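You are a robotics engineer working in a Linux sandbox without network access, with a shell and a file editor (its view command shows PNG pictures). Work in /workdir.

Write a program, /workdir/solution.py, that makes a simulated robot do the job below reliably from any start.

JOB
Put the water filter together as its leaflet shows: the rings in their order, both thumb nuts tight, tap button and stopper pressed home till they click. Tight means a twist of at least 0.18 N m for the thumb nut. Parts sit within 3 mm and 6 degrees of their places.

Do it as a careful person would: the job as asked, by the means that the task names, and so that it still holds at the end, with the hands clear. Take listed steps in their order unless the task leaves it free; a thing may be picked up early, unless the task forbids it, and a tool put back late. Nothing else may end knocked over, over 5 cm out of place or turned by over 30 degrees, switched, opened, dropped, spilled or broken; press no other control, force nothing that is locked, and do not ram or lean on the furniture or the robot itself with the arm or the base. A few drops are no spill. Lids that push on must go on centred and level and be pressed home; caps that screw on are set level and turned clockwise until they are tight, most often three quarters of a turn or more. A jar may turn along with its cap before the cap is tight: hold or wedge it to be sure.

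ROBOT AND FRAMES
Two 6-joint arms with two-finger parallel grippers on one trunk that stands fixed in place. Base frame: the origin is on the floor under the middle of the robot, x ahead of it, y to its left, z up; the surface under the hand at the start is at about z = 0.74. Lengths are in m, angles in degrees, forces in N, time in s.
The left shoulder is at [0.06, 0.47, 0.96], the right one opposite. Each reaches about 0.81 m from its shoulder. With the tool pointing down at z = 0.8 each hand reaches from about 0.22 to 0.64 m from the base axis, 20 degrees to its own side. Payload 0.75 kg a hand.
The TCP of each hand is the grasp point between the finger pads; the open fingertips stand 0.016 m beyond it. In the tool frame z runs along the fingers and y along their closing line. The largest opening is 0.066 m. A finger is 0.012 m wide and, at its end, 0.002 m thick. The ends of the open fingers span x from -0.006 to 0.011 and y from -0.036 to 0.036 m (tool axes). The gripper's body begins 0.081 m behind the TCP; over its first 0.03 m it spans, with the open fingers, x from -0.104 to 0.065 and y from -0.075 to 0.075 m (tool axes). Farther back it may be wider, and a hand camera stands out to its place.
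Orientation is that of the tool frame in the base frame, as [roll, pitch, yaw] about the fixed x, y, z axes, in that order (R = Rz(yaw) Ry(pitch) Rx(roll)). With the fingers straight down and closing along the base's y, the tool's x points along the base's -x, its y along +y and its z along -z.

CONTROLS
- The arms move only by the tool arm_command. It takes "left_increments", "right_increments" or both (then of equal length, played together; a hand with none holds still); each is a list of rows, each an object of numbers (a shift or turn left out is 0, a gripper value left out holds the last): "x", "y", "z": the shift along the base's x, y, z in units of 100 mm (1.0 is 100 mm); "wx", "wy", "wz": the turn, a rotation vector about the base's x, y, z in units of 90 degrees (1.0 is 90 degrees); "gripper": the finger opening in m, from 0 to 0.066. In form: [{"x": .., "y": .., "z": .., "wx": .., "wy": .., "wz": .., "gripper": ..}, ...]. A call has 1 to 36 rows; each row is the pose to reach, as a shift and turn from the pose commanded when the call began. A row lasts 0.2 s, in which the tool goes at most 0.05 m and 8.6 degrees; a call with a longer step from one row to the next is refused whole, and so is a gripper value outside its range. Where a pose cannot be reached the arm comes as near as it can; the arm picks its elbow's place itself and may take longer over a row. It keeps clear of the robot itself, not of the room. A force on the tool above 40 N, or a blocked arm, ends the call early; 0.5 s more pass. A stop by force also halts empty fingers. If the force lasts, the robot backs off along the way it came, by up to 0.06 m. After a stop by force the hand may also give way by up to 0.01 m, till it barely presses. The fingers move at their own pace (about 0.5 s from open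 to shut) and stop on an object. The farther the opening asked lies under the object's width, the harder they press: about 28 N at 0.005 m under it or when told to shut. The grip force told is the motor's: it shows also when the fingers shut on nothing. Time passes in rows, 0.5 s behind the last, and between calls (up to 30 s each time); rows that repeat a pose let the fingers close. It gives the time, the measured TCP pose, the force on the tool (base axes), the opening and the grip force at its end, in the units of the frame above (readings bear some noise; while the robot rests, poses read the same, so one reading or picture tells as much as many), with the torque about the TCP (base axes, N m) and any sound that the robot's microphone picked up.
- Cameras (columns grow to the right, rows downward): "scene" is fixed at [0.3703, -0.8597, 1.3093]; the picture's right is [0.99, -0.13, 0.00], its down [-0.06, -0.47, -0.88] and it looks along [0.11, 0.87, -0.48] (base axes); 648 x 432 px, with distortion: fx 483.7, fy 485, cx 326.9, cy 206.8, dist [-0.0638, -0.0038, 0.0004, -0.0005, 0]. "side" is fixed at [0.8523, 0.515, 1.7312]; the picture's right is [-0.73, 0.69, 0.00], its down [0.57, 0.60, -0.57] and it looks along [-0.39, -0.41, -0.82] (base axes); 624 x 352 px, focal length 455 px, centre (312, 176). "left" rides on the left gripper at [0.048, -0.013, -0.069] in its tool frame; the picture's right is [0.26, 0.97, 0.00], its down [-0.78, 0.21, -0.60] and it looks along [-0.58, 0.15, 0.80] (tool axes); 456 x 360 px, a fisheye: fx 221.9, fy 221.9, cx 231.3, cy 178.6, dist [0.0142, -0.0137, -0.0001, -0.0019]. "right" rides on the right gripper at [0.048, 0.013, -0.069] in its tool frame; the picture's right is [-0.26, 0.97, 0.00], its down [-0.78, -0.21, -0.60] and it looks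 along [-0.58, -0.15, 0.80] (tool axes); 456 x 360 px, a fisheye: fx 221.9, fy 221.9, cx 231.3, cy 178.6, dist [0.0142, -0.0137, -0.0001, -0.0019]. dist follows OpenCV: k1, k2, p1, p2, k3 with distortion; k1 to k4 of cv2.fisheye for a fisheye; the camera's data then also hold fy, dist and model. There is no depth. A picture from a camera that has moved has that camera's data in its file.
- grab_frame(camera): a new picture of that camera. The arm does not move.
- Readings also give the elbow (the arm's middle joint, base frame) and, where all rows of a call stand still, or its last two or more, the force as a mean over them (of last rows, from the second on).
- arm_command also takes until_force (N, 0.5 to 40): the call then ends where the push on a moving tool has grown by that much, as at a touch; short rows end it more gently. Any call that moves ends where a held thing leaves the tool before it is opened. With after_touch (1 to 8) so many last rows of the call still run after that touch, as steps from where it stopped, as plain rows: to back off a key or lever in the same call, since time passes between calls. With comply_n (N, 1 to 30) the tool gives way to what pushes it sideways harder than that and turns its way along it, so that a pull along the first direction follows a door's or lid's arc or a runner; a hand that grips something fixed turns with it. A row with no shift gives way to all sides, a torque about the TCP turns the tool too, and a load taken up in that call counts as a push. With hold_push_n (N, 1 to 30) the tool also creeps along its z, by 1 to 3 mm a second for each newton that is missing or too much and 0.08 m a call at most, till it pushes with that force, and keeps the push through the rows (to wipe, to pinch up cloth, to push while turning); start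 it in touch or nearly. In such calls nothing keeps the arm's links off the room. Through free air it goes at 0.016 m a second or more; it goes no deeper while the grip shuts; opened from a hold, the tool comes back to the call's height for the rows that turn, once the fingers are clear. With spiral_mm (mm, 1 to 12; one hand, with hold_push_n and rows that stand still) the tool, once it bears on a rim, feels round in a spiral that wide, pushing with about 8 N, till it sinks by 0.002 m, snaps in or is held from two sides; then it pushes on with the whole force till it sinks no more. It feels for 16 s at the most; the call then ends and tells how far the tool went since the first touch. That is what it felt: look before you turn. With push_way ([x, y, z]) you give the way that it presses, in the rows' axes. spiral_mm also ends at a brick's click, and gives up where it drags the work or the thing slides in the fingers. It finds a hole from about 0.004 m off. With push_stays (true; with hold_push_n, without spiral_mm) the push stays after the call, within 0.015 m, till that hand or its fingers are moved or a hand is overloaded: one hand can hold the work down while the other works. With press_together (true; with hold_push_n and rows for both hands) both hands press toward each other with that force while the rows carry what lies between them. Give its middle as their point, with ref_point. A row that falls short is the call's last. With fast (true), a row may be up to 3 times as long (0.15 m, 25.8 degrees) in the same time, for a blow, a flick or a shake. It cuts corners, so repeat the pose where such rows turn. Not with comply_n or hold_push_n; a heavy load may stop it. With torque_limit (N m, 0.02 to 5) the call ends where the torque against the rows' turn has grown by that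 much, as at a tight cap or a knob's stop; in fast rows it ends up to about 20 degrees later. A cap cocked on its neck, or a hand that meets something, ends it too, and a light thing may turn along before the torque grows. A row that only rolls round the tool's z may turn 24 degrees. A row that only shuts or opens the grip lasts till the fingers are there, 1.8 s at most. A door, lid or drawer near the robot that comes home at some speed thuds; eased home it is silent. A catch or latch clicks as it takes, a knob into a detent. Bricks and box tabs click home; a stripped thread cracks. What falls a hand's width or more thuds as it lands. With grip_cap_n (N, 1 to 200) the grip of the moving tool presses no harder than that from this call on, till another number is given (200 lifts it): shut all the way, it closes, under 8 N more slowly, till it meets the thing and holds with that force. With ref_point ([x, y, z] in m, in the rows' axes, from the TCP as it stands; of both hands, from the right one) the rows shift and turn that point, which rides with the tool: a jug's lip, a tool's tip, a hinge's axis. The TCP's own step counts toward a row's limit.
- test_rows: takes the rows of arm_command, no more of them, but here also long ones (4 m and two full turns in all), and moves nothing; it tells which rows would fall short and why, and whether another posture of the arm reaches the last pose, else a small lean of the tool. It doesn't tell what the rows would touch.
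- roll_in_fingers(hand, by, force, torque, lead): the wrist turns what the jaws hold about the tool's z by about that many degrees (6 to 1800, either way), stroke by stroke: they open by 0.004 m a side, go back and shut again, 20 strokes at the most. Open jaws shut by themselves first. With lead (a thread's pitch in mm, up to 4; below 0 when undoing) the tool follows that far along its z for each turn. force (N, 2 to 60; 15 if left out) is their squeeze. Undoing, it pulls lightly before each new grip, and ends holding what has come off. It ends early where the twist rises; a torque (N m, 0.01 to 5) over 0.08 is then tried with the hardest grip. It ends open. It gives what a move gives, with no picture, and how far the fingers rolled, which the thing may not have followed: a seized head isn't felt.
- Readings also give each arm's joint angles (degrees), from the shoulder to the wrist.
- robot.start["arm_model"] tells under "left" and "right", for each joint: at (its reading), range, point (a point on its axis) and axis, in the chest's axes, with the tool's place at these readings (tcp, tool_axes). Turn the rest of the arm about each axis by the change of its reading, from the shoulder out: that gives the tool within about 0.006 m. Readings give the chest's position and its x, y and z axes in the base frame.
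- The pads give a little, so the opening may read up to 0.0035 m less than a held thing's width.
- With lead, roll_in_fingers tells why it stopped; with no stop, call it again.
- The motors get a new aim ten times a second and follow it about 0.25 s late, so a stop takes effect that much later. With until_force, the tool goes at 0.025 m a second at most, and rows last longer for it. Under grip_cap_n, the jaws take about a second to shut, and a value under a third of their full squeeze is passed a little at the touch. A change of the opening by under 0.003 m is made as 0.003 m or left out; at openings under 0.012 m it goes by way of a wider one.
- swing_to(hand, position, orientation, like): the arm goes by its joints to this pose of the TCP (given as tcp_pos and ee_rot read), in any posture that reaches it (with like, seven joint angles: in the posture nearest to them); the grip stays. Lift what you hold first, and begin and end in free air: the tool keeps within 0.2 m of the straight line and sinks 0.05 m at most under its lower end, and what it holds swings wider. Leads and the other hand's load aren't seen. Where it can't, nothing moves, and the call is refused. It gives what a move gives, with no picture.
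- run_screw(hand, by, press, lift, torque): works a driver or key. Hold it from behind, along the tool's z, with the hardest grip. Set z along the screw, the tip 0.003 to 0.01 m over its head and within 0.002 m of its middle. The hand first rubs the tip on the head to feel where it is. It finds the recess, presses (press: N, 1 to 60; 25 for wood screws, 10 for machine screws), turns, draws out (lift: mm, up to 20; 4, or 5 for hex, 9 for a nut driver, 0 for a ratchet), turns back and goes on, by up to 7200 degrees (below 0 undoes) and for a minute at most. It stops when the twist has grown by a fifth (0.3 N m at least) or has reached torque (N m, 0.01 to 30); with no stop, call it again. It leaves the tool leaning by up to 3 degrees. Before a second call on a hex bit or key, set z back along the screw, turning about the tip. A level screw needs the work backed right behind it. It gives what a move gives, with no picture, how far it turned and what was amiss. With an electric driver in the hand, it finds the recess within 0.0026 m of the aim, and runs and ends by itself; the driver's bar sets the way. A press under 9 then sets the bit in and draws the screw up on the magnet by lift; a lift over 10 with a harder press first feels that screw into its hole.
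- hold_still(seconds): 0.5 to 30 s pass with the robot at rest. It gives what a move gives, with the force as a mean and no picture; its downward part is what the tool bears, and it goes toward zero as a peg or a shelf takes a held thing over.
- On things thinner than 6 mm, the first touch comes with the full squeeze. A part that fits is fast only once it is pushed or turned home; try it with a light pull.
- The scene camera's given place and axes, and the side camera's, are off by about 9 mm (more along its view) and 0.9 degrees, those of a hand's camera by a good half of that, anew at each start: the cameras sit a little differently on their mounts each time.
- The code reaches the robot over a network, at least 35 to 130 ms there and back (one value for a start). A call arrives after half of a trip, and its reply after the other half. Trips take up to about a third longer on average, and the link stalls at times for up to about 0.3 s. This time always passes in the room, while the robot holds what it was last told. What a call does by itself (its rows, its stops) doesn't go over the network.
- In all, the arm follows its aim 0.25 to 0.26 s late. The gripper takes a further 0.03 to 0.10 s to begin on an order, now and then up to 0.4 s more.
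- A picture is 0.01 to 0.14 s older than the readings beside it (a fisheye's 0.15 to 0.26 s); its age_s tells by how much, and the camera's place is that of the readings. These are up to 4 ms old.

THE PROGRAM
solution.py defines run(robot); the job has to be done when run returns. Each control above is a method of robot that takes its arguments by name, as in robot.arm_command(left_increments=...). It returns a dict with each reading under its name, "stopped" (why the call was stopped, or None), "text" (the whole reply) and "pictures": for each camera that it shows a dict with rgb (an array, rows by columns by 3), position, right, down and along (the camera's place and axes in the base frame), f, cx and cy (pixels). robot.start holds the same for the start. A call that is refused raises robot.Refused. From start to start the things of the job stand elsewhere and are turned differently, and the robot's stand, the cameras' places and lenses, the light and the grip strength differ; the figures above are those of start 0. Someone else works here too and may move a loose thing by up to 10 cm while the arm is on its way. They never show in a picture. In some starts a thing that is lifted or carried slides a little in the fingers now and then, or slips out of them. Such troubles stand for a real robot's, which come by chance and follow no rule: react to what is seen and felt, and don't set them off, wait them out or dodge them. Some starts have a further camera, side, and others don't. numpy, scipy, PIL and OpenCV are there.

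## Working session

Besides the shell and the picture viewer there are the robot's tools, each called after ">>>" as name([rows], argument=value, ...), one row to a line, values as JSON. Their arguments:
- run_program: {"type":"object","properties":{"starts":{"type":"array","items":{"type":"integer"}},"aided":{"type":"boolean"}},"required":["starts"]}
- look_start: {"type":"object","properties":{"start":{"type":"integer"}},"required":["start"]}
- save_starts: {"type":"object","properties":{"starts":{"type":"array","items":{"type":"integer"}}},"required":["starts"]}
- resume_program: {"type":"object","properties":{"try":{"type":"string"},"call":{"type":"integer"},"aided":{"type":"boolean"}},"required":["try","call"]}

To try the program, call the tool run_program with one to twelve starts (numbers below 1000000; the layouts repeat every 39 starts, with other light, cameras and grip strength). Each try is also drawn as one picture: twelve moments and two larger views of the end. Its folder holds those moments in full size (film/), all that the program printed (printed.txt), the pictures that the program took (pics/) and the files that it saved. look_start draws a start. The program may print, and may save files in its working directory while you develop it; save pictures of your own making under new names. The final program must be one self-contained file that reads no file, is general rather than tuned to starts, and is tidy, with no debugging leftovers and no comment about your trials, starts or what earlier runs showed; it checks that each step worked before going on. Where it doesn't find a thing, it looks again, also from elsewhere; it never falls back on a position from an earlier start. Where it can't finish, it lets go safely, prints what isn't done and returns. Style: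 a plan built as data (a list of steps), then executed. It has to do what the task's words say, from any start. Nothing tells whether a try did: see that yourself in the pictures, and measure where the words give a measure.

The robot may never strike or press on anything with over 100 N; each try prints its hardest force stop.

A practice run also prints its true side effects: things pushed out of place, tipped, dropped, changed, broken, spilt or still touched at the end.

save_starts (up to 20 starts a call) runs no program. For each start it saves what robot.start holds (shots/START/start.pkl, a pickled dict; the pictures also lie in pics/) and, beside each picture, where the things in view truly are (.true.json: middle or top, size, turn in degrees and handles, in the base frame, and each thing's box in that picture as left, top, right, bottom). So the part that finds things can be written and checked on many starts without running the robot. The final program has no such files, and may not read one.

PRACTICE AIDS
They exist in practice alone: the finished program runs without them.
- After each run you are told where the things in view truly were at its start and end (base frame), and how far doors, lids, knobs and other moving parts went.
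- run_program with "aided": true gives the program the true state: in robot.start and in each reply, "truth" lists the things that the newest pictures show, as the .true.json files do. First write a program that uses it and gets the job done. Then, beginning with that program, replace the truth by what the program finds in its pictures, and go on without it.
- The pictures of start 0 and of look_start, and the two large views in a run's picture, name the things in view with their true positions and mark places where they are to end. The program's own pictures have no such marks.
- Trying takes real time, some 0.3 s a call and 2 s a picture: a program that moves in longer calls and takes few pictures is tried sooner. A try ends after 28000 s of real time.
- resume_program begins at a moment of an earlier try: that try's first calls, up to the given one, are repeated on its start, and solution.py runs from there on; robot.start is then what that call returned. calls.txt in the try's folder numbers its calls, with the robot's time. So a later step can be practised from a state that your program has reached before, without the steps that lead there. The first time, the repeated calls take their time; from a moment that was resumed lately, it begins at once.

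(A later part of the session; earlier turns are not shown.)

```bash
cd /workdir; cat src/l_*.py
```

```text
# ---------------------------------------------------------------- handling the parts

FINGERTIP = np.array([0.0075, 0.0, 0.016])
TAP_HANDLE = Kind("tap", None, [(0, 11, -12, 11)], grip=(22, 2, 0))
# How a part may have moved in the fingers: what is free, how unlikely that is, and the turn to begin the fit from.
WAYS_IN_HAND = [(GRIPPED, 0.0, (0, 0, 0)), *((PIVOTED, 0.05, (0, angle, 0)) for angle in (0, -0.25, 0.25, -0.5, 0.5)),
                *((TWISTED, 0.15, (angle, 0, 0)) for angle in (0, -0.07, 0.07))]
FEELING_OFFSETS = [np.zeros(3)] * 3 + [0.0018 * slanted(90, rad(heading)) for heading in (0, 180, 120, 300, 240, 60)]


def set_on(tool, held, goal):
    """The tool's pose, turned as little as can be, in which a held part lies as the goal does."""
    part = tool @ held.pose
    return pose(goal[:3, 3], turn_onto(part[:3, 2], goal[:3, 2]) @ part[:3, :3]) @ inverse(held.pose)


def gripped(held, kind):
    """A part's pose in the tool frame once the pads have squared and centred it, with its y along their closing line."""
    R = turn_onto(UP, held[:3, 2] * [1, kind is TANK or abs(held[1, 2]) > 0.07, 1])
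    R = R @ turn(math.atan2(-R[1, 0], R[1, 1]) * UP)
    x, y, z = held[:3, 3]
    return pose([x, R[1] @ [0, math.copysign(kind.grip_radius, y), -kind.grip_height], z], R)


class Assembler(Looker):
    """Carries out the steps of the plan."""

    def __init__(self, robot):
        super().__init__(robot)
        self.clicked = set()

    # ---- picking up and putting down

    def confirm(self, arm, thing):
        """Looks whether a part still lies where it did. Tells by how much it is seen beside that."""
        view, seen = arm.look(), replace(thing, spread=UPRIGHT)
        score = refit([view], seen, self.room.around(thing))
        shift, ray = seen.place - thing.place, unit(seen.place - view.camera()[:3, 3])
        shift -= 0.7 * ray * (shift @ ray)
        if score < 0.3 or norm(shift) > 0.005:
            raise Trouble(f"the {thing.kind.name} is no longer where it was")
        return shift

    def pick(self, thing, move):
        arm, kind, back = move.arm, thing.kind, way_back(move.tool)
        self.travel(arm, arm.calibration.angles(shifted(move.tool, HEADROOM * back)), gap_for(kind))
        if arm.close_in(shifted(move.tool, self.confirm(arm, thing) * [1, 1, 0.5]), PINCH, -back) > 0.005:
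            raise Trouble(f"something is in the way to the {kind.name}")
        arm.set_grip(0)
        if abs(arm.opening - kind.width + 0.001) > 0.3 * kind.width + 0.001:
            raise Trouble(f"the fingers missed the {kind.name}")
        thing.pose, thing.holder, arm.held = gripped(inverse(arm.tool) @ thing.pose, kind), arm.calibration, thing
        self.rise(arm, HEADROOM, back)
        self.see_in_hand(arm, arm.look())

    def see_in_hand(self, arm, view):
        """Finds how the held part lies in the fingers: turned as before, unless the view clearly shows otherwise."""
        thing, down = arm.held, -arm.tool[2, :3] * [1, 0, 1]
        if thing.kind is SEAT:
            thing.stretch = 1.0, np.clip((arm.opening + 0.001) / SEAT.width, 0.9, 1.0), 1.0
        squared = gripped(thing.pose, thing.kind)
        fits, others = [], self.room.around() if thing.kind is TANK else ()
        for (spread, doubt, vector), slide in product(WAYS_IN_HAND, (0, 0.005)):
            guess = turned_about(squared, PINCH, squared[:3, :3] @ vector)
            trial = replace(thing, pose=shifted(guess, slide * down), spread=spread)
            score = refit([view], trial, others, (12 if thing.kind is TANK else 8, 8, 5, 3, 2))
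            change = 0.4 * angle_between(trial.axis, thing.axis) + 8 * norm(trial.place - thing.place)
            fits.append((score - doubt * (thing.kind is not TANK) - change, score, trial.pose))
        _, score, thing.pose = max(fits, key=lambda fit: fit[0])
        if score < 0.3 or arm.opening < 0.5 * thing.kind.width:
            raise Trouble(f"the {thing.kind.name} does not lie well in the fingers")

    def hover(self, arm, stop):
        """Carries the held part over a stop. Gives the tool's pose at that stop."""
        tools = stop.pose @ SPINS @ inverse(arm.held.pose)
        costs = rate_tools(self.room, arm, tools, arm.held.kind, stop, spare=-0.002)
        if not np.isfinite(costs).any():
            raise Trouble(f"the {arm.held.kind.name} cannot be put down as it lies in the fingers")
        self.travel(arm, arm.calibration.angles(shifted(tools[costs.argmin()], stop.headroom * UP)))
        return tools[costs.argmin()]

    def release(self, arm):
        thing = arm.held
        thing.pose, thing.holder, thing.stretch, arm.held = arm.tool @ thing.pose, None, Thing.stretch, None
        return thing

    def let_go(self, arm, narrow=False):
        thing = self.release(arm)
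        arm.relax()
        arm.set_grip(max(gap_for(thing.kind, narrow), arm.opening + 0.008))
        self.rise(arm, HEADROOM, UP if narrow else way_back(arm.tool))
        return thing

    def set_down(self, arm, stop):
        tool = self.hover(arm, stop)
        arm.go_straight(shifted(tool, 0.01 * UP), 0.008)
        arm.lower(tool[2, 3] - 0.02)
        return self.let_go(arm)

    # ---- making room

    def fetch(self, thing, keep_free=()):
        """Takes a part to a free place, first moving what keeps the hand from it."""
        for limit in (5.0, 5.5, np.inf):
            others = [*self.room.around(thing), *keep_free]
            places = free_places(self.room, thing.kind, others)
            move = plan_fetch(self.room, thing, places, others)
            if move and move.cost < limit:
                break
            blocker = find_blocker(self.room, thing)
            if places and limit < np.inf and not keep_free and blocker in self.loose():
                self.fetch(self.inspected(blocker), [Thing(BASE, shifted(thing.pose, -0.02 * UP))])
            elif places and limit < np.inf and not keep_free and self.room_to_draw():
                self.draw_base()
        else:
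            thing.doubted = True
            raise Trouble(f"the {thing.kind.name} is out of reach")
        self.pick(thing, move)
        return self.set_down(move.arm, move.stop)

    def inspected(self, thing):
        found = self.inspect(thing)
        if found is None:
            raise Trouble(f"the {thing.kind.name} is no longer where it was")
        return found

    def drawn_base(self):
        """The base as it would stand after a pull on its tap, towards the robot."""
        return Thing(BASE, shifted(self.base.pose, 0.05 * unit(self.base.pose[:3, 0] - [0.6, 0, 0])))

    def room_to_draw(self):
        return len(self.built) == 1 and self.room.beyond_board(self.drawn_base().place)[:2].max() < -0.07

    def draw_base(self):
        """Draws the base nearer by its tap, after clearing the way."""
        ghost, tap = self.drawn_base(), pose([*TAP.tubes[0, 4:], 0.051])
        for thing in self.loose():
            gaps = norm(np.array([ghost.place, (ghost.pose @ tap)[:3, 3]])[:, :2] - thing.place[:2], axis=1) - thing.kind.radius
            if gaps[0] < BASE.radius + 0.012 or gaps[1] < 0.06 * (thing.kind.top > 0.02):
                self.fetch(self.inspected(thing), [ghost])
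        grasps, grasp_costs = square_grasps(TAP_HANDLE)
        rated = [rate_grasps(self.room, grasps, TAP_HANDLE, Stop(base.pose @ tap, [base, *self.loose()], final=True)) for base in (self.base, ghost)]
        costs = rated[0][1] + rated[1][1] + grasp_costs
        if not np.isfinite(costs).any():
            raise Trouble("the tap is out of reach")
        best = np.unravel_index(costs.argmin(), costs.shape)
        arm, tool, shift = self.arms[best[0]], rated[0][0][best], ghost.place - self.base.place
        self.travel(arm, arm.calibration.angles(shifted(tool, HEADROOM * UP)), gap_for(TAP_HANDLE, True))
        if not self.base_stands(arm.look()) or arm.close_in(tool, PINCH) > 0.005:
            raise Trouble("the base is not where it was")
        arm.set_grip(0)
        arm.go_straight(shifted(tool, shift), 0.004, push=5 * unit(shift), checks=0)
        arm.relax()
        handle = carry(arm.tool, PINCH)
        heading = spun(math.atan2(*(handle - self.base.place)[1::-1]))
        self.shift_base(shifted(heading, np.r_[handle[:2] - carry(heading, tap[:3, 3])[:2], BOARD]))
        arm.set_grip(gap_for(TAP_HANDLE))
        self.rise(arm, HEADROOM)
        self.find_base_again()

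    def prepare(self):
        """Brings the base within reach, and fetches the parts that the hand could not get at when their turn comes."""
        ghosts = self.finished_filter()
        while self.room_to_draw() and not all(
                within_reach(self.room, step.kind, self.goal(step, [self.base, *list(ghosts.values())[:index]], ghosts[step]))
                for index, step in enumerate(ghosts)):
            self.draw_base()
            ghosts = self.finished_filter()
        for kind in KINDS[1:]:
            for thing in self.loose(kind):
                earlier = [ghost for ghost in self.finished_filter().values() if KINDS.index(ghost.kind) < KINDS.index(kind)]
                if thing in self.room.things and not within_reach(self.room, kind, Stop(thing.pose, self.room.around(thing) + earlier)):
                    self.fetch(self.inspected(thing))

    def finished_filter(self):
        """For each step that fits a part, that part as it will stand."""
        ghosts, supports = {}, {BASE: self.base}
        for step in PLAN:
            if step.action == "fit":
                ghosts[step] = supports[step.kind] = Thing(step.kind, supports[step.support].pose @ pose(1e-3 * np.array(step.place)))
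        return ghosts

    # ---- the steps

    def goal(self, step, things, ghost=None):
        place = ghost.place if ghost else carry(self.built[step.support, 0].pose, 1e-3 * np.array(step.place))
        return Stop(pose(place), things, 1e-3 * step.drop, True)

    def choose(self, step):
        """The part for a step: one that lies at its place already, else the one farthest to that side."""
        self.search([step.kind])
        if not self.loose(step.kind):
            raise Trouble(f"no {step.kind.name} was found")
        place = self.goal(step, []).pose[:3, 3]
        return max(self.loose(step.kind), key=lambda thing: (
            not thing.doubted, norm(thing.place[:2] - place[:2]) < 0.03, thing.place[1] * (place - self.base.place)[1]))

    def bring(self, step):
        """Gets a part for the step into a hand, in a grasp that serves at its place, unless it lies there already."""
        part = None
        for _ in range(6):
            part = self.inspect(part if part in self.loose(step.kind) else self.choose(step))
            if part not in self.loose(step.kind):
                continue
            goal = self.goal(step, self.room.around(part))
            if norm(part.place - goal.pose[:3, 3]) < 0.0025:
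                return part
            move = plan_move(self.room, part, goal)
            if move is None:
                part = self.fetch(part)
                continue
            self.pick(part, move)
            if move.stop.final:
                return part
            self.set_down(move.arm, move.stop)
        raise Trouble(f"the {step.kind.name} could not be gripped as its place asks")

    def line_up(self, arm, step, offset):
        """Brings the held part just over where it will first touch. Gives the tool's height with the part home."""
        part, goal = arm.held, shifted(self.goal(step, []).pose, offset)
        tool = self.hover(arm, self.goal(step, self.room.around()))
        for count in range(7):
            better, foot = set_on(tool, part, goal), carry(part.pose, part.kind.bottom * UP)
            if norm(difference(tool, better)[3:]) > rad(6):
                tool = self.hover(arm, self.goal(step, self.room.around()))
                better = set_on(tool, part, goal)
            arm.close_in(shifted(better, (1e-3 * step.slide + 0.003) * UP), foot)
            self.see_in_hand(arm, arm.look())
            seen = arm.tool @ part.pose
            aside = norm((carry(seen, part.kind.bottom * UP) - goal[:3, 3])[:2])
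            if aside < (5e-4 + 0.006 * part.kind.radius) * (1 + 0.15 * count) and tilt_of(seen) < step.askew + 0.3 * count:
                return arm.tool[2, 3] - (seen - goal)[2, 3]
        raise Trouble(f"the {step.kind.name} could not be lined up")

    def slide_on(self, arm, step):
        """Lowers the held part into its place and lets go. Where it catches, it is lifted and tried again, then a little aside."""
        snaps, measured = arm.snaps, False
        for count, offset in enumerate(FEELING_OFFSETS):
            self.hover(arm, self.goal(step, self.room.around()))
            view = arm.look()
            self.see_in_hand(arm, view)
            if not measured and (count == 2 or not self.base_stands(view)):
                self.find_base_again()
                measured = True
            if arm.lower(self.line_up(arm, step, offset)) < min(0.012, 4.3e-4 * step.slide):
                if arm.snaps > snaps:
                    self.clicked.add(step.kind)
                return self.let_go(arm, narrow=True)
            arm.relax()
            self.rise(arm)
        raise Trouble(f"the {step.kind.name} does not go on")

    def fit(self, step):
        part, views = self.bring(step), []
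        for arm in self.arms:
            if arm.held:
                self.slide_on(arm, step)
                views.append(arm.look())
        self.check(step, part, views)
        self.built[step.slot] = part

    def check(self, step, part, views):
        """Makes sure that a part sits in its place, and notes how exactly."""
        for again in (part.kind.radius > 0.05 or not views, True):
            part.pose, part.spread = self.goal(step, []).pose, NEARLY
            if again:
                views = views + self.look_at(part.place + part.kind.top * UP, 0.04 + part.kind.radius)
            score = refit(views, part, self.room.things, (6, 4, 3, 2, 2))
            miss = part.place - self.goal(step, []).pose[:3, 3]
            if score > 0.35 and norm(miss) < 0.0028 and tilt_of(part.pose) < 5:
                part.pose = pose(part.place * [1, 1, 0] + (part.place - miss) * UP)
                return
        raise Trouble(f"the {part.kind.name} does not sit in its place")

    def press(self, step):
        """Presses a part home with the shut fingertips, harder and harder till it clicks."""
        part = self.built[step.slot]
        if step.kind in self.clicked:
            return
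        turns = [grasp_pose(step.kind, lean)[:3, :3] for lean in range(6, 66, 6)]
        touches = np.array([pose((part.kind.top + 0.008) * UP - R @ FINGERTIP, R) for R in turns])
        tools, costs = rate_grasps(self.room, touches, step.kind, Stop(part.pose, self.room.around(part), final=True))
        best = np.unravel_index((costs + 0.1 * np.arange(len(turns))).argmin(), costs.shape)
        if not np.isfinite(costs[best]):
            raise Trouble(f"the {step.kind.name} is out of reach")
        arm = self.arms[best[0]]
        self.travel(arm, arm.calibration.angles(shifted(tools[best], 0.035 * UP)), WIDE_OPEN)
        tool = shifted(tools[best], self.confirm(arm, part))
        arm.set_grip(0)
        arm.close_in(tool, FINGERTIP)
        snaps = arm.snaps
        arm.lower(arm.tool[2, 3] - 0.016)
        touching = arm.angles[None]
        for force in np.arange(4, step.force + 1, 4):
            if arm.snaps == snaps:
                arm.follow(touching, push=-force * UP, checks=0)
        arm.relax()
        self.rise(arm, HEADROOM)
        if arm.snaps == snaps:
            raise Trouble(f"the {step.kind.name} did not click")
        self.clicked.add(step.kind)
        part.pose = shifted(part.pose, UP * (self.goal(step, []).pose[2, 3] - part.place[2]))

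    def see_nut(self, arm, nut):
        """Finds where a nut stands on its rod."""
        view = arm.look()
        trials = [replace(nut, pose=shifted(nut.pose, rise * UP), spread=UPRIGHT) for rise in (0, -0.004, 0.004)]
        scores = [refit([view], trial, (), (8, 5, 3, 2)) for trial in trials]
        if max(scores) < 0.45:
            raise Trouble("the thumb nut is not where it was")
        nut.pose = pose(trials[np.argmax(scores)].place)

    def stroke(self, arm, nut, count):
        """Grips a nut and turns it about its axis, pressing the base down. Tells after how many steps the twist stopped it."""
        arm.set_grip(0)
        if abs(arm.opening - NUT.width) > 0.005:
            raise Trouble("the fingers missed the thumb nut")
        self.see_nut(arm, nut)
        tools = np.array([turned_about(arm.tool, nut.place, -rad(STROKE_STEP) * index * UP) for index in range(1, count + 1)])
        postures = arm.calibration.angles(tools)
        count = np.append(comfort(postures) < -LEEWAY / 2, True).argmax()
        if count < 5:
            raise Trouble("the thumb nut is out of reach")
        try:
            arm.follow(postures[:count], push=-12 * UP, checks=0, torque_limit=0.25)
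            arm.relax()
            stalled = False
        except Stopped:
            count, stalled = norm(postures[:count] - arm.angles, axis=1).argmin(), "torque" in arm.reply["stopped"]
        arm.set_grip(gap_for(NUT, True))
        return count, stalled

    def tighten(self, step):
        """Turns a nut clockwise, stroke by stroke, till the twist stops a stroke and then another at its very start."""
        nut, home = self.built[step.slot], self.goal(step, []).pose[:3, 3]
        planned = np.r_[home[:2], nut.place[2]]
        nut.pose = pose(planned)
        arm, tools = plan_stroke(self.room, nut)
        at = middle = len(tools) // 2
        self.travel(arm, arm.calibration.angles(shifted(tools[at], NUT_HEADROOM * UP)), gap_for(NUT, True))
        if arm.close_in(shifted(tools[at], self.confirm(arm, nut) * [1, 1, 0]), PINCH) > 0.005:
            raise Trouble("something is in the way to the thumb nut")
        stalls = strokes = 0
        while stalls < 2:
            if strokes * len(tools) * STROKE_STEP > 12 * 360 or norm(nut.place - home) > 0.02:
                raise Trouble("the thumb nut does not turn tight")
            arm.follow(arm.calibration.angles(shifted(tools[:at + 1:2][::-1], nut.place - planned)))
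            at, stalled = self.stroke(arm, nut, len(tools) - 1)
            stalls, strokes = stalled * (stalls + 1 if at < 10 else 1), strokes + 1
        arm.follow(arm.calibration.angles(shifted(tools[min(at, middle):middle + 1], nut.place - planned)))
        self.rise(arm, HEADROOM)
        view = arm.look()
        if norm((nut.place - planned)[:2]) > 0.0015:
            self.find_base_again()
        self.check(step, nut, [view])

    def recover(self):
        """Gets the hands clear after trouble, and puts down what they still hold."""
        for arm in self.arms:
            if arm.held or not self.parked(arm):
                arm.relax()
                if arm.held and arm.opening < 0.5 * arm.held.kind.width:
                    self.forget(self.release(arm))
                if not arm.held:
                    arm.set_grip(arm.opening + 0.012)
                self.rise(arm, 0.02)
            if arm.held:
                self.put_aside(arm)

    def put_aside(self, arm):
        kind, others = arm.held.kind, self.room.around()
        axes = UP, (arm.tool @ arm.held.pose)[:3, 2], *(slanted(90, heading) for heading in HEADINGS), -UP
        for above, axis, place in product((0.003, 0.015), axes, free_places(self.room, kind, others)):
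            stop = Stop(lying(kind, place, axis, BOARD + above), others)
            if np.isfinite(rate_tools(self.room, arm, stop.pose @ SPINS @ inverse(arm.held.pose), kind, stop)).any():
                return self.set_down(arm, stop)
        raise Trouble(f"there is no place to put the {kind.name} down")


# ---------------------------------------------------------------- the job

ATTEMPTS = 7


def insist(robot, worker, action, *arguments):
    """Does something, and after trouble recovers and tries again. Gives the last trouble, or None once it has worked."""
    trouble = None
    for attempt in range(ATTEMPTS):
        worker.room.whim = np.random.default_rng(attempt).normal(0, 2, 6) * (attempt > 1)
        try:
            if trouble:
                worker.recover()
                worker.find_base_again()
            action(*arguments)
            return None
        except (Trouble, robot.Refused) as error:
            trouble = error
    return trouble


def run(robot):
    worker = Assembler(robot)
    to_do = list(PLAN)
    trouble = insist(robot, worker, worker.survey)
    if not trouble:
        insist(robot, worker, worker.prepare)
    while to_do and not trouble:
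        trouble = insist(robot, worker, getattr(worker, to_do[0].action), to_do[0])
        if not trouble:
            to_do.pop(0)
    try:
        worker.recover()
        for arm in worker.arms:
            worker.park(arm)
    except (Trouble, robot.Refused) as error:
        print(f"The hands are not clear: {error}.")
    if to_do:
        print(f"Stopped, because {trouble}. Not done: {', '.join(map(str, to_do))}.")
    else:
        print("The filter is put together.")
```

```bash
cd /workdir; cat src/a_*.py src/d_*.py src/e_*.py src/f_*.py
```

```text
import math
from dataclasses import dataclass, field, replace
from itertools import product

import cv2
import numpy as np
from scipy.linalg import block_diag
from scipy.ndimage import map_coordinates, maximum_filter
from scipy.optimize import minimize
from scipy.signal import fftconvolve
from scipy.sparse.csgraph import dijkstra
from scipy.spatial import ConvexHull, cKDTree
from scipy.spatial.transform import Rotation

# ---------------------------------------------------------------- geometry

UP = np.array([0.0, 0.0, 1.0])
CORNERS = 0.012 * np.array([[1, 0, 0], [-1, 0, 0], [0, 1, 0], [0, -1, 0]])
HANDS = ("left", "right")
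rad, deg = math.radians, math.degrees
norm = np.linalg.norm


def unit(v):
    return np.asarray(v, float) / max(norm(v), 1e-12)


def turn(vector):
    """Rotation matrix of a rotation vector."""
    return cv2.Rodrigues(np.asarray(vector, float))[0]


def turn_vector(matrix):
    return Rotation.from_matrix(matrix).as_rotvec()


def turn_onto(a, b):
    """The smallest rotation that takes direction a to direction b."""
    axis = np.cross(a, b)
    if norm(axis) < 1e-9:
        axis = np.cross(a, [1.0, 0.0, 0.0] if abs(a[0]) < 0.9 else [0.0, 1.0, 0.0])
    return turn(unit(axis) * angle_between(a, b))


def angle_between(a, b):
    return math.atan2(norm(np.cross(a, b)), float(np.dot(a, b)))


def skew(v):
    return np.array([[0.0, -v[2], v[1]], [v[2], 0.0, -v[0]], [-v[1], v[0], 0.0]])


def pose(position=(0.0, 0.0, 0.0), rotation=None):
    T = np.eye(4)
    T[:3, 3] = position
    if rotation is not None:
        T[:3, :3] = rotation
    return T


def inverse(T):
    return pose(-T[:3, :3].T @ T[:3, 3], T[:3, :3].T)


def carry(T, points):
    """Points given in frame T, expressed in the outer frame; for many frames, one set of points for each."""
    return np.asarray(points, float) @ np.swapaxes(T[..., :3, :3], -1, -2) + (T[:3, 3] if T.ndim == 2 else T[:, None, :3, 3])


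def shifted(T, shift):
    T = T.copy()
    T[..., :3, 3] += shift
    return T


def spun(angle):
    return pose(rotation=turn(angle * UP))


def nudged(T, step):
    """T moved by a small shift and turn, both given in its own axes."""
    return T @ pose(step[:3], turn(step[3:]))


def difference(A, B):
    """The step, in the axes of A, that takes A to B."""
    D = inverse(A) @ B
    return np.r_[D[:3, 3], turn_vector(D[:3, :3])]


def adjoint(T):
    """Maps a step in the axes of T to the same motion as a step in the outer frame."""
    A = np.zeros((6, 6))
    A[:3, :3] = A[3:, 3:] = T[:3, :3]
    A[:3, 3:] = skew(T[:3, 3]) @ T[:3, :3]
    return A


def turned_about(T, point, vector):
    R = turn(vector)
    return pose(point + R @ (T[:3, 3] - point), R @ T[:3, :3])


def slanted(tilt, heading):
    return turn(heading * UP) @ turn([0, rad(tilt), 0]) @ UP


def tilt_of(T):
    return deg(angle_between(T[:3, 2], UP))


# ---------------------------------------------------------------- shapes

TABLE, BOARD = 0.740, 0.752


class Kind:
    """A sort of part, made of upright tubes: inner and outer radius, bottom, top, x, y (mm).

    The grip is given by its width, its height and its distance from the axis. Clearness is how well its edges show."""

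    def __init__(self, name, colour, tubes, grip=(0, 0, 0), glass=(), count=2, two_faced=False, clearness=1.0):
        self.name, self.colour, self.count, self.two_faced, self.clearness = name, colour, count, two_faced, clearness
        self.solids = 1e-3 * np.array([list(tube) + [0] * (6 - len(tube)) for tube in [*tubes, *glass]], float)
        self.tubes = self.solids[:len(tubes)]
        self.width, self.grip_height, self.grip_radius = 1e-3 * np.array(grip)
        self.radius = self.tubes[:, 1].max()
        self.bottom, self.top = self.tubes[:, 2].min(), self.tubes[:, 3].max()
        self.extent = math.hypot(self.radius, max(self.top, -self.bottom))
        self.rims = self._rims()

    def _rims(self):
        """Points along all circular edges: place, tangent, outward direction, spacing."""
        rows = []
        for inner, outer, low, high, x, y in self.tubes:
            for radius, outward in ((outer, 1), (inner, -1)) if inner else ((outer, 1),):
                count = int(np.clip(radius / 0.0005, 12, 96))
                angle = (np.arange(count) + 0.5) * 2 * math.pi / count
                spoke = np.column_stack([np.cos(angle), np.sin(angle), np.zeros(count)])
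                for z, upward in ((low, -1), (high, 1)):
                    rows.append(np.column_stack([radius * spoke + [x, y, z], np.cross(UP, spoke),
                                                 outward * spoke + upward * UP,
                                                 np.full(count, radius * 2 * math.pi / count)]))
        rows = np.vstack(rows)
        beside = 2e-4 * rows[:, 6:9] * [1, 1, -1]
        return rows[np.minimum(self.distance(rows[:, :3] + beside, self.tubes), self.distance(rows[:, :3] - beside, self.tubes)) > 0]

    def edges(self, eye):
        """The rims and the side outlines that can be seen from the eye, in the same form."""
        rows = [self.rims]
        for _, outer, low, high, x, y in self.tubes:
            distance, count = math.hypot(eye[0] - x, eye[1] - y), min(int((high - low) / 0.003), 24)
            for side in (-1, 1) if distance > outer and count else ():
                angle = math.atan2(eye[1] - y, eye[0] - x) + side * math.acos(outer / distance)
                c, s, step = math.cos(angle), math.sin(angle), (high - low) / count
                rows.append(np.array([[x + outer * c, y + outer * s, low + (i + 0.5) * step, 0, 0, 1, c, s, 0, step]
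                                      for i in range(count)]))
        rows = np.vstack(rows)
        return rows[self.depth(eye, rows[:, :3] + 3e-4 * rows[:, 6:9]) < 1e-5]

    def depth(self, eye, points, beyond=0.0):
        """How far the lines from the eye to the points, and so much beyond, run inside the body."""
        inner, outer, low, high = self.tubes.T[:4]
        way = points - eye
        length = norm(way, axis=1, keepdims=True)
        way = way / length + 1e-12
        first, second = (low - eye[2]) / way[:, 2:], (high - eye[2]) / way[:, 2:]
        enter, leave = np.minimum(first, second).clip(0), np.minimum(np.maximum(first, second), length + beyond)
        offset = eye[:2] - self.tubes[:, 4:]
        flat = (way[:, :2] ** 2).sum(1, keepdims=True)
        nearest = -(way[:, :2] @ offset.T) / flat
        total = 0.0
        for radius, sign in ((outer, 1), (inner, -1)):
            half = np.sqrt((nearest ** 2 - ((offset ** 2).sum(1) - radius ** 2) / flat).clip(0))
            total = total + sign * (np.minimum(leave, nearest + half) - np.maximum(enter, nearest - half)).clip(0)
        return total.sum(1)

    def distance(self, points, tubes=None):
        """Distance of points from the body; negative inside."""
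        inner, outer, low, high, x, y = (self.solids if tubes is None else tubes).T
        radius, z = np.hypot(points[..., :1] - x, points[..., 1:2] - y), points[..., 2:]
        across, along = np.maximum(radius - outer, np.where(inner > 0, inner - radius, -1)), np.maximum(low - z, z - high)
        return (np.hypot(across.clip(0), along.clip(0)) + np.maximum(across, along).clip(max=0)).min(-1)


RODS = Kind("rods", None, [(0, 3.8, 133.4, 219.2, 0, 39), (0, 3.8, 133.4, 219.2, 0, -39)])
TAP = Kind("tap", None, [(0, 11, 39, 62.4, 116.1), (0, 3.3, 62.4, 75, 116.1)])
BASE = Kind("base", None, [(0, 87.7, 0, 38), (0, 85, 38, 123.4), (0, 88.1, 123.4, 133.4), (76, 78.7, 133.4, 142.8),
                           *1e3 * RODS.tubes, *1e3 * TAP.tubes], glass=[(0, 13, 22, 60, 100)], count=1)
BUTTON = Kind("tap button", "red", [(3.8, 13.2, -8.5, 3), (0, 13.2, 3, 7), (0, 12, 7, 9)], grip=(26, 0, 0), count=1)
SEAT = Kind("rubber seat", "blue", [(5.9, 28, -4.5, 4.5)], grip=(56, 2, 0), two_faced=True)
MINERAL = Kind("mineral ring", "red", [(5.8, 20, -9, 9)], grip=(40, 0, 0), two_faced=True)
CARBON = Kind("carbon ring", "black", [(5.8, 19.9, -9, 9)], grip=(40, 0, 0), two_faced=True)
SAND = Kind("sand ring", "yellow", [(5.7, 20, -9, 9)], grip=(40, 0, 0), two_faced=True)
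CANDLE = Kind("ceramic candle", "white", [(22, 26.7, -31.3, 29.1), (4.1, 23.6, 25, 31)], grip=(54, 14, 0), clearness=0.65)
NUT = Kind("thumb nut", "blue", [(3.9, 9, -8, -4), (3.9, 14.3, -4, 8)], grip=(29, 1, 0))
TANK = Kind("upper tank", None, [(81.7, 86.4, -52.5, -42), (82, 86.4, 40, 52)], grip=(5, 36, 84),
            glass=[(82, 86, -42, 40)], count=1, two_faced=True)
LID = Kind("tank lid", None, [(0, 79, -17, -8), (0, 88.2, -8, -5), (14.5, 18.5, -5, 17)], grip=(37, 6, 0), count=1)
STOPPER = Kind("filler stopper", "blue", [(0, 12.4, -12.5, -2.6), (0, 19, -2.6, 11), (0, 17.6, 11, 12.5)], grip=(38, 6, 0), count=1, clearness=0.9)
KINDS = (BASE, BUTTON, SEAT, MINERAL, CARBON, SAND, CANDLE, NUT, TANK, LID, STOPPER)


def lying(kind, place, axis, ground):
    """The pose of a part at a place, with its axis along a direction and its lowest point on the ground."""
    rotation = turn_onto(UP, axis)
    return pose([*place[:2], ground - (kind.rims[:, :3] @ rotation[2]).min()], rotation)


# ---------------------------------------------------------------- fitting shapes to pictures

FLAT = np.array([0.02, 0.02, 1e-4, 2e-4, 2e-4, 1e-4])
STANDING = np.array([0.02, 0.02, 1e-4, 1e-4, 1e-4, 0.1])
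LOOSE = np.array([0.02, 0.02, 0.02, 0.3, 0.3, 1e-4])
NEARLY = np.array([0.003, 0.003, 0.0015, 0.03, 0.03, 1e-4])
UPRIGHT = np.array([0.003, 0.003, 0.003, 0.01, 0.01, 1e-4])
GRIPPED = np.array([0.004, 1e-4, 0.004, 1e-4, 1e-4, 1e-4])
PIVOTED = np.array([0.004, 1e-4, 0.004, 1e-4, 0.15, 1e-4])
TWISTED = np.array([0.004, 2e-4, 0.004, 0.06, 0.15, 1e-4])


@dataclass(eq=False)
class Thing:
    """A part, with its pose in the room (in the tool frame while held) and how sure that is, in its own axes."""
    kind: Kind
    pose: np.ndarray
    spread: np.ndarray = field(default_factory=FLAT.copy)
    holder: Calibration = None
    stretch: tuple = (1.0, 1.0, 1.0)
    doubted: bool = False

    @property
    def place(self):
        return self.pose[:3, 3]

    @property
    def axis(self):
        return self.pose[:3, 2]

    def stiffness(self):
        """Inverse covariance of the pose's error. The spread of a held thing is that at the pinch."""
        at = adjoint(pose(-carry(inverse(self.pose), PINCH))) if self.holder else np.eye(6)
        return at.T @ np.diag(self.spread ** -2.0) @ at


@dataclass(eq=False)
class View:
    """A picture, where it was taken from, and the error found in that."""
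    picture: Picture
    calibration: Calibration
    angles: np.ndarray
    opening: float
    error: np.ndarray = field(default_factory=lambda: np.zeros(6))
    known: tuple = (None, None)

    def camera(self):
        state = self.error.tobytes() + self.calibration.errors.tobytes()
        if self.known[0] != state:
            self.known = state, nudged(self.calibration.tool(self.angles) @ self.calibration.mount(), self.error)
        return self.known[1]

    def stiffness(self):
        """Inverse covariance of the camera's error: mostly play in the arm's joints."""
        play = self.calibration.camera_slopes(self.angles)[:, :6] * np.repeat([6e-4, 0.0012], 3)
        return np.linalg.inv(np.diag(np.repeat([2e-4, 5e-4], 3) ** 2) + play @ play.T)

    def locate(self, thing, camera):
        """The thing's pose in the camera's frame."""
        return inverse(thing.holder.mount() if thing.holder else camera) @ thing.pose

    def sees(self, points, others, camera):
        """Which points (camera frame) lie in the picture, clear of the fingers and of other things."""
        seen = self.picture.contains(self.picture.project(points))
        if seen.any():
            mount = self.calibration.mount()
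            seen &= ~behind_fingers(mount[:3, 3], carry(mount, points), self.opening)
        ways = points / norm(points, axis=1, keepdims=True)
        for other in others if seen.any() else ():
            if other.holder in (None, self.calibration):
                T = self.locate(other, camera)
                if (norm(T[:3, 3]) ** 2 - (ways @ T[:3, 3]) ** 2).min() < other.kind.extent ** 2:
                    seen &= other.kind.depth(inverse(T)[:3, 3], carry(inverse(T), points)) < 5e-4
        return seen


@dataclass
class Edges:
    """Points on a thing's edges as one view should show them."""
    pixels: np.ndarray
    normals: np.ndarray
    slopes: np.ndarray
    share: np.ndarray
    outline: np.ndarray
    points: np.ndarray


def expected_edges(view, thing, others=()):
    camera, picture = view.camera(), view.picture
    T = view.locate(thing, camera)
    if thing.holder not in (None, view.calibration) or angle_between(T[:3, 3], UP) > 1.1 + thing.kind.extent / norm(T[:3, 3]):
        return None
    eye = inverse(T)[:3, 3] / thing.stretch
    T[:3, :3] *= thing.stretch
    rows = thing.kind.edges(eye)
    if len(rows):
        rows = rows[view.sees(carry(T, rows[:, :3]), [other for other in others if other is not thing], camera)]
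    if len(rows) < 6:
        return None
    points, outward = rows[:, :3], rows[:, 6:9]
    seen = carry(T, points)
    slopes = picture.slopes(seen) @ T[:3, :3]
    tangents = np.einsum("nij,nj->ni", slopes, rows[:, 3:6])
    stretch = norm(tangents, axis=1) + 1e-9
    normals = tangents[:, ::-1] * [1, -1] / stretch[:, None]
    normals *= np.where(np.einsum("ni,nij,nj->n", normals, slopes, outward) < 0, -1, 1)[:, None]
    push = np.einsum("ni,nij->nj", normals, slopes)
    return Edges(picture.project(seen), normals, np.hstack([push, np.cross(points, push)]),
                 (stretch * rows[:, 9] / 4).clip(max=1), thing.kind.depth(eye, points + 3e-4 * outward, 1.0) < 1e-5, points)


def contrast(change):
    """Strength of a change in colour; hue counts for more than brightness."""
    grey = change.mean(-1)
    return np.sqrt(0.5 * grey ** 2 + 1.5 * ((change - grey[..., None]) ** 2).sum(-1))


def nearest_edges(picture, edges, reach, colour=None):
    """Offset to the likeliest edge across each expected point, and how much it counts."""
    along = np.arange(-reach - 1, reach + 1.01, 0.5)
    line = edges.pixels[:, None] + edges.normals[:, None] * along[:, None]
    sideways = (edges.normals[:, ::-1] * [1, -1])[:, None]
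    profile = sum(picture.sample(line + step * sideways) for step in (-1, 0, 1)) / 3
    strength, along = contrast(profile[:, 2:] - profile[:, :-2]), along[1:-1]
    before, peak, after = strength[:, :-2], strength[:, 1:-1], strength[:, 2:]
    merit = np.sqrt(peak) * np.exp(-0.5 * (along[1:-1] / reach) ** 2) * ((peak >= before) & (peak > after))
    if colour not in (None, "white"):
        inside, outside = (picture.sample(line[:, 2:-2] + step * edges.normals[:, None], picture.likeness(colour))
                           for step in (-2, 2))
        merit *= np.where(edges.outline[:, None], 0.3 + (inside - outside).clip(0), 0.3 + inside)
    best = np.arange(len(merit)), merit.argmax(1)
    before, peak, after = before[best], peak[best], after[best]
    offset = along[1:-1][best[1]] + 0.25 * ((before - after) / (before - 2 * peak + after - 1e-9)).clip(-2, 2)
    return offset, ((peak - 2.5) / 8).clip(0, 1) * (merit[best] > 0) * edges.share


def adjust(views, things, reaches=(5, 3, 2, 2), others=(), cameras=False, calibrations=()):
    """Moves things, and if asked the cameras and calibrations, till the things' edges lie on those in the pictures."""
    free_views = list(views) if cameras else []
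    blocks = [*things, *free_views, *calibrations]
    ends = np.cumsum([18 if isinstance(block, Calibration) else 6 for block in blocks])
    slots = {id(block): np.arange(start, end) for block, start, end in zip(blocks, np.r_[0, ends], ends)}
    expected = [thing.pose for thing in things]
    prior = block_diag(*[block.stiffness() for block in [*things, *free_views]], *[np.diag(arm.spread ** -2.0) for arm in calibrations])
    for reach in reaches:
        pull = prior @ np.concatenate([difference(thing.pose, start) for thing, start in zip(things, expected)]
                                      + [-view.error for view in free_views]
                                      + [arm.expected - arm.errors for arm in calibrations])
        terms = []
        for view in views:
            camera = view.camera()
            moves, index = (np.eye(6), slots[id(view)]) if cameras else (np.zeros((6, 0)), np.arange(0))
            if view.calibration in calibrations:
                moves = np.hstack([moves, view.calibration.camera_slopes(view.angles)])
                index = np.r_[index, slots[id(view.calibration)]]
            for thing in things:
                edges = expected_edges(view, thing, dict.fromkeys([*things, *others]))
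                if edges:
                    seen_from = 0 * moves if thing.holder else -adjoint(inverse(view.locate(thing, camera))) @ moves
                    terms.append((np.r_[slots[id(thing)], index], edges.slopes @ np.hstack([np.eye(6), seen_from]),
                                  edges.outline, *nearest_edges(view.picture, edges, reach, thing.kind.colour)))
        step = np.zeros(ends[-1])
        for scale in (reach, reach / 2, max(reach / 4, 0.6)):
            H, b = prior.copy(), pull.copy()
            for index, J, outline, offset, weight in terms:
                weight = weight / (1 + ((offset - J @ step[index]) / scale) ** 2)
                # An outline may look a little too wide or narrow all round, through blur and glare.
                widen = weight * outline
                weighted = J.T * weight - np.outer(J.T @ widen, widen) / (widen.sum() + 0.25 ** -2)
                H[np.ix_(index, index)] += weighted @ J
                b[index] += weighted @ offset
            step = np.linalg.solve(H, b)
        for thing in things:
            thing.pose = nudged(thing.pose, step[slots[id(thing)]])
        for view in free_views:
            view.error = view.error + step[slots[id(view)]]
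        for arm in calibrations:
            arm.errors = arm.errors + step[slots[id(arm)]]


def agreement(views, thing, others=()):
    """The share of a thing's expected edges that the views show."""
    found, total = 0.0, 4.0
    for view in views:
        edges = expected_edges(view, thing, others)
        if edges:
            tolerance = max(1.0, 7e-4 * np.median(norm(edges.slopes[:, :3], axis=1)))
            offset, weight = nearest_edges(view.picture, edges, round(2 * tolerance), thing.kind.colour)
            found, total = found + weight @ np.exp(-(offset / tolerance) ** 2), total + edges.share.sum()
    return found / total / thing.kind.clearness


def refit(views, thing, others=(), reaches=(8, 5, 3, 2, 2)):
    """Fits a thing from where it is thought to be. Tells how well it then agrees with the views."""
    adjust(views, [thing], reaches, others)
    return agreement(views, thing, others)


def colouring(views, thing, others=()):
    """How much of its colour a thing shows along the inside of its edges."""
    found, total = 0.0, 4.0
    for view in views:
        edges = expected_edges(view, thing, others)
        if edges:
            inside = view.picture.sample((edges.pixels - 1.5 * edges.normals)[None], view.picture.likeness(thing.kind.colour))
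            found, total = found + inside[0] @ edges.share, total + edges.share.sum()
    return found / total
# ---------------------------------------------------------------- moving an arm

WIDE_OPEN, LIGHT_PUSH = 0.066, 3.0
# The joints are springs with dry friction that grows with their load.
LINK_WEIGHTS = (16.0, 10.0, 4.0)
SAG = np.radians([0.0, 0.205, 0.18, 0.55, 0.45, 0.0])
GIVE = np.radians([0.44, 0.205, 0.18, 0.9, 0.8, 2.8])
STICTION = np.radians([0.26, 0.11, 0.11, 0.1, 0.08, 0.27])
DRAG = np.radians([0.0, 0.1, 0.1, 0.0, 0.0, 0.0])


class Trouble(Exception):
    """A step did not work out."""


class Stopped(Trouble):
    """A move ended early."""


def sag_and_friction(angles, push=(0.0, 0.0, 0.0)):
    """How far a command has to lead each joint to bear the arm and a push at the tool, and how much more to move it."""
    *frames, tool = joint_frames(angles)
    ends = [T[:3, 3] for T in (frames[1], frames[2], frames[4], tool)]
    levers = [weight * (end - start) for weight, start, end in zip(LINK_WEIGHTS, ends, ends[1:])]
    weight = np.array([T[:3, axis] @ np.cross(sum(levers[first:], np.zeros(3)), UP)
                       for T, axis, first in zip(frames, JOINT_AXES, (0, 0, 1, 2, 2, 3))])
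    load = np.dot(push, jacobian(angles)[:3])
    return SAG * weight + GIVE * load, STICTION + DRAG * abs(weight + load)


def straight_path(start, goal, step, turn_step=5.0):
    """Evenly spaced poses on the line from start (left out) to goal."""
    shift, vector = goal[:3, 3] - start[:3, 3], turn_vector(goal[:3, :3] @ start[:3, :3].T)
    count = max(1, math.ceil(norm(shift) / step), math.ceil(deg(norm(vector)) / turn_step))
    return np.array([pose(start[:3, 3] + part * shift, turn(part * vector) @ start[:3, :3])
                     for part in np.arange(1, count + 1) / count])


def joint_path(postures, step=0.03, turn_step=6.5):
    """Postures along the joints' straight way through the given ones (the first left out), a row apart."""
    path = []
    for start, end in zip(postures, postures[1:]):
        tools = joint_frames(np.linspace(start, end, 9))[-1]
        shift = norm(np.diff(tools[:, :3, 3], axis=0), axis=1).max()
        swing = Rotation.from_matrix(tools[1:, :3, :3] @ np.swapaxes(tools[:-1, :3, :3], 1, 2)).magnitude().max()
        count = math.ceil(max(8 * shift / step, deg(8 * swing) / turn_step, deg(abs(end - start).max()) / 10, 1e-3))
        path.extend(np.linspace(start, end, count + 1)[1:])


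class Arm:
    """One arm, moved in true poses. It keeps track of its command (the aim) and of how far that leads each joint."""

    def __init__(self, robot, name):
        self.robot, self.name = robot, name
        start = robot.start
        shoulder = np.add(start["chest position"], start["arm_model"][name]["point"][1])
        mount = inverse(self.read_pose(start)) @ Picture(start["pictures"][name]).read_pose
        self.calibration = Calibration(shoulder, mount)
        self.held, self.snaps = None, 0
        self.note(start)
        self.take_aim_at_rest()

    def take_aim_at_rest(self):
        """Takes the aim to be the one that holds the arm where it is."""
        self.lead = sag_and_friction(self.angles)[0]
        self.aim, self.aim_checks = self.calibration.read_tool(self.angles + self.lead), 0

    def read_pose(self, reply):
        rotation = Rotation.from_euler("xyz", reply[self.name + "_ee_rot"], degrees=True)
        return pose(reply[self.name + "_tcp_pos"], rotation.as_matrix())

    def note(self, reply):
        self.reply = reply
        self.angles = self.calibration.read_angles(self.read_pose(reply))
        self.opening = reply[self.name + "_opening"]
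        self.snaps += "snap" in str(reply.get("heard"))

    @property
    def tool(self):
        return self.calibration.tool(self.angles)

    @property
    def leeway(self):
        """How far a move may go into barred postures: at least as far as the arm is in them now."""
        return max(LEEWAY, rad(1) - comfort(self.angles))

    def send(self, aims, grip=None, **options):
        """Plays aims as rows."""
        rows = []
        for T in np.vstack([straight_path(start, end, 0.045, 8.5) for start, end in zip([self.aim, *aims], aims)]):
            shift, vector = T[:3, 3] - self.aim[:3, 3], turn_vector(T[:3, :3] @ self.aim[:3, :3].T)
            rows.append(dict(zip(("x", "y", "z", "wx", "wy", "wz"), np.r_[shift / 0.1, vector / rad(90)].round(6).tolist())))
            if grip is not None:
                rows[-1]["gripper"] = float(np.clip(grip, 0, WIDE_OPEN))
        self.note(self.robot.arm_command(**{self.name + "_increments": rows}, **options))
        self.aim = aims[-1]
        if self.reply["stopped"]:
            self.take_aim_at_rest()
            raise Stopped(f"the {self.name} arm was stopped: {self.reply['stopped']}")

    def follow(self, postures, grip=None, push=(0.0, 0.0, 0.0), checks=2, **options):
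        """Goes through the postures, leading each joint by its sag and friction.

        In free air the aim is checked at the end, and a miss is made up for."""
        if comfort(postures).min() < -self.leeway:
            raise Trouble(f"the {self.name} arm cannot go that way")
        last, run = self.angles, np.zeros(6)
        for batch in np.array_split(postures, math.ceil(len(postures) / 28)):
            aims = []
            for posture in batch:
                sag, friction = sag_and_friction(posture, push)
                self.lead = (self.lead + 12 * (posture - last)).clip(sag - friction, sag + friction)
                run = np.where(run * (posture - last) < 0, 0, run) + posture - last
                aims.append(self.calibration.read_tool(posture + self.lead))
                last = posture
            self.send(aims + aims[-1:] * 2, grip, **options)
        if checks and self.check_aim(last + self.lead, abs(run) > rad(1.5)) > 0.003:
            self.follow(postures[-1:], checks=checks - 1)

    def check_aim(self, aimed, sliding):
        """Corrects the aim as it is believed to stand, by where the joints have come to rest. Tells by how much."""
        sag, friction = sag_and_friction(self.angles)
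        lead = np.where(sliding, self.lead, (aimed - self.angles).clip(sag - friction, sag + friction))
        step = difference(self.aim, self.calibration.read_tool(self.angles + lead))
        self.aim_checks = 1 if norm(step[:3]) > 0.006 else min(self.aim_checks + 1, 4)
        self.aim = nudged(self.aim, step / self.aim_checks)
        return norm(step[:3]) / self.aim_checks

    def go_straight(self, goal, step=0.015, **options):
        self.follow(self.calibration.angles(straight_path(self.tool, goal, step)), **options)

    def creep(self, aim, rows, way=-UP):
        """Creeps along a way for so many rows, pushing lightly. Tells how far it went."""
        before, start = self.angles, self.tool
        self.send([aim] * rows, hold_push_n=LIGHT_PUSH, push_way=way.tolist())
        went = (self.tool - start)[:3, 3] @ way
        sag, friction = sag_and_friction(self.angles, LIGHT_PUSH * way * (rows > 2 and went < 0.008))
        self.lead = (self.lead + 12 * (self.angles - before)).clip(sag - friction, sag + friction)
        crept = (self.calibration.read_tool(self.angles + self.lead) - self.aim)[:3, 3] @ way
        self.aim, self.aim_checks = shifted(self.aim, crept * way), 1
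        return went

    def close_in(self, goal, point, way=-UP):
        """Creeps the last stretch to a goal while the wrist, which sticks least, steers a point of the tool.

        Tells how far short of the goal it has been held up."""
        high, low = shifted(goal, -0.03 * way), shifted(goal, -0.02 * way)
        self.follow(self.calibration.angles(np.vstack([straight_path(self.tool, high, 0.01), straight_path(high, low, 0.004)])))
        self.send([turned_about(self.aim, self.calibration.shoulder[:3, 3], -self.lead[0] * UP)])
        self.lead[0], progress, across = 0.0, [1.0], np.eye(3) - np.outer(way, way)
        while True:
            miss = carry(goal, point) - carry(self.tool, point)
            if miss @ way < 0.001 or sum(progress[-4:]) < 0.001 or len(progress) > 40:
                return miss @ way
            steering = np.linalg.pinv(-across @ skew(self.tool[:3, :3] @ (point + WRIST_TO_TCP * UP)), 0.4)
            vector = 0.8 * steering @ miss * (norm(across @ miss) > 4e-4)
            aim = turned_about(self.aim, carry(self.aim, -WRIST_TO_TCP * UP), vector)
            progress.append(self.creep(aim, 1 if miss @ way < 0.007 else 2, way))

    def lower(self, height):
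        """Creeps down till the tool is at a height or comes to rest on something. Tells how far above that height it is."""
        for _ in range(12):
            left = self.tool[2, 3] - height
            if left < 0.001 or self.creep(self.aim, 8 if left > 0.012 else 5) < 0.0012:
                break
        return self.tool[2, 3] - height

    def relax(self):
        """Takes back any push, so that the tool stays where it is when the fingers open."""
        self.lead = sag_and_friction(self.angles)[0]
        self.send([self.calibration.read_tool(self.angles + self.lead)] * 2)

        self.send([self.aim] * 3, opening)

    def look(self):
        picture = Picture(self.robot.grab_frame(camera=self.name)["pictures"][self.name])
        return View(picture, self.calibration, self.angles, self.opening)
```

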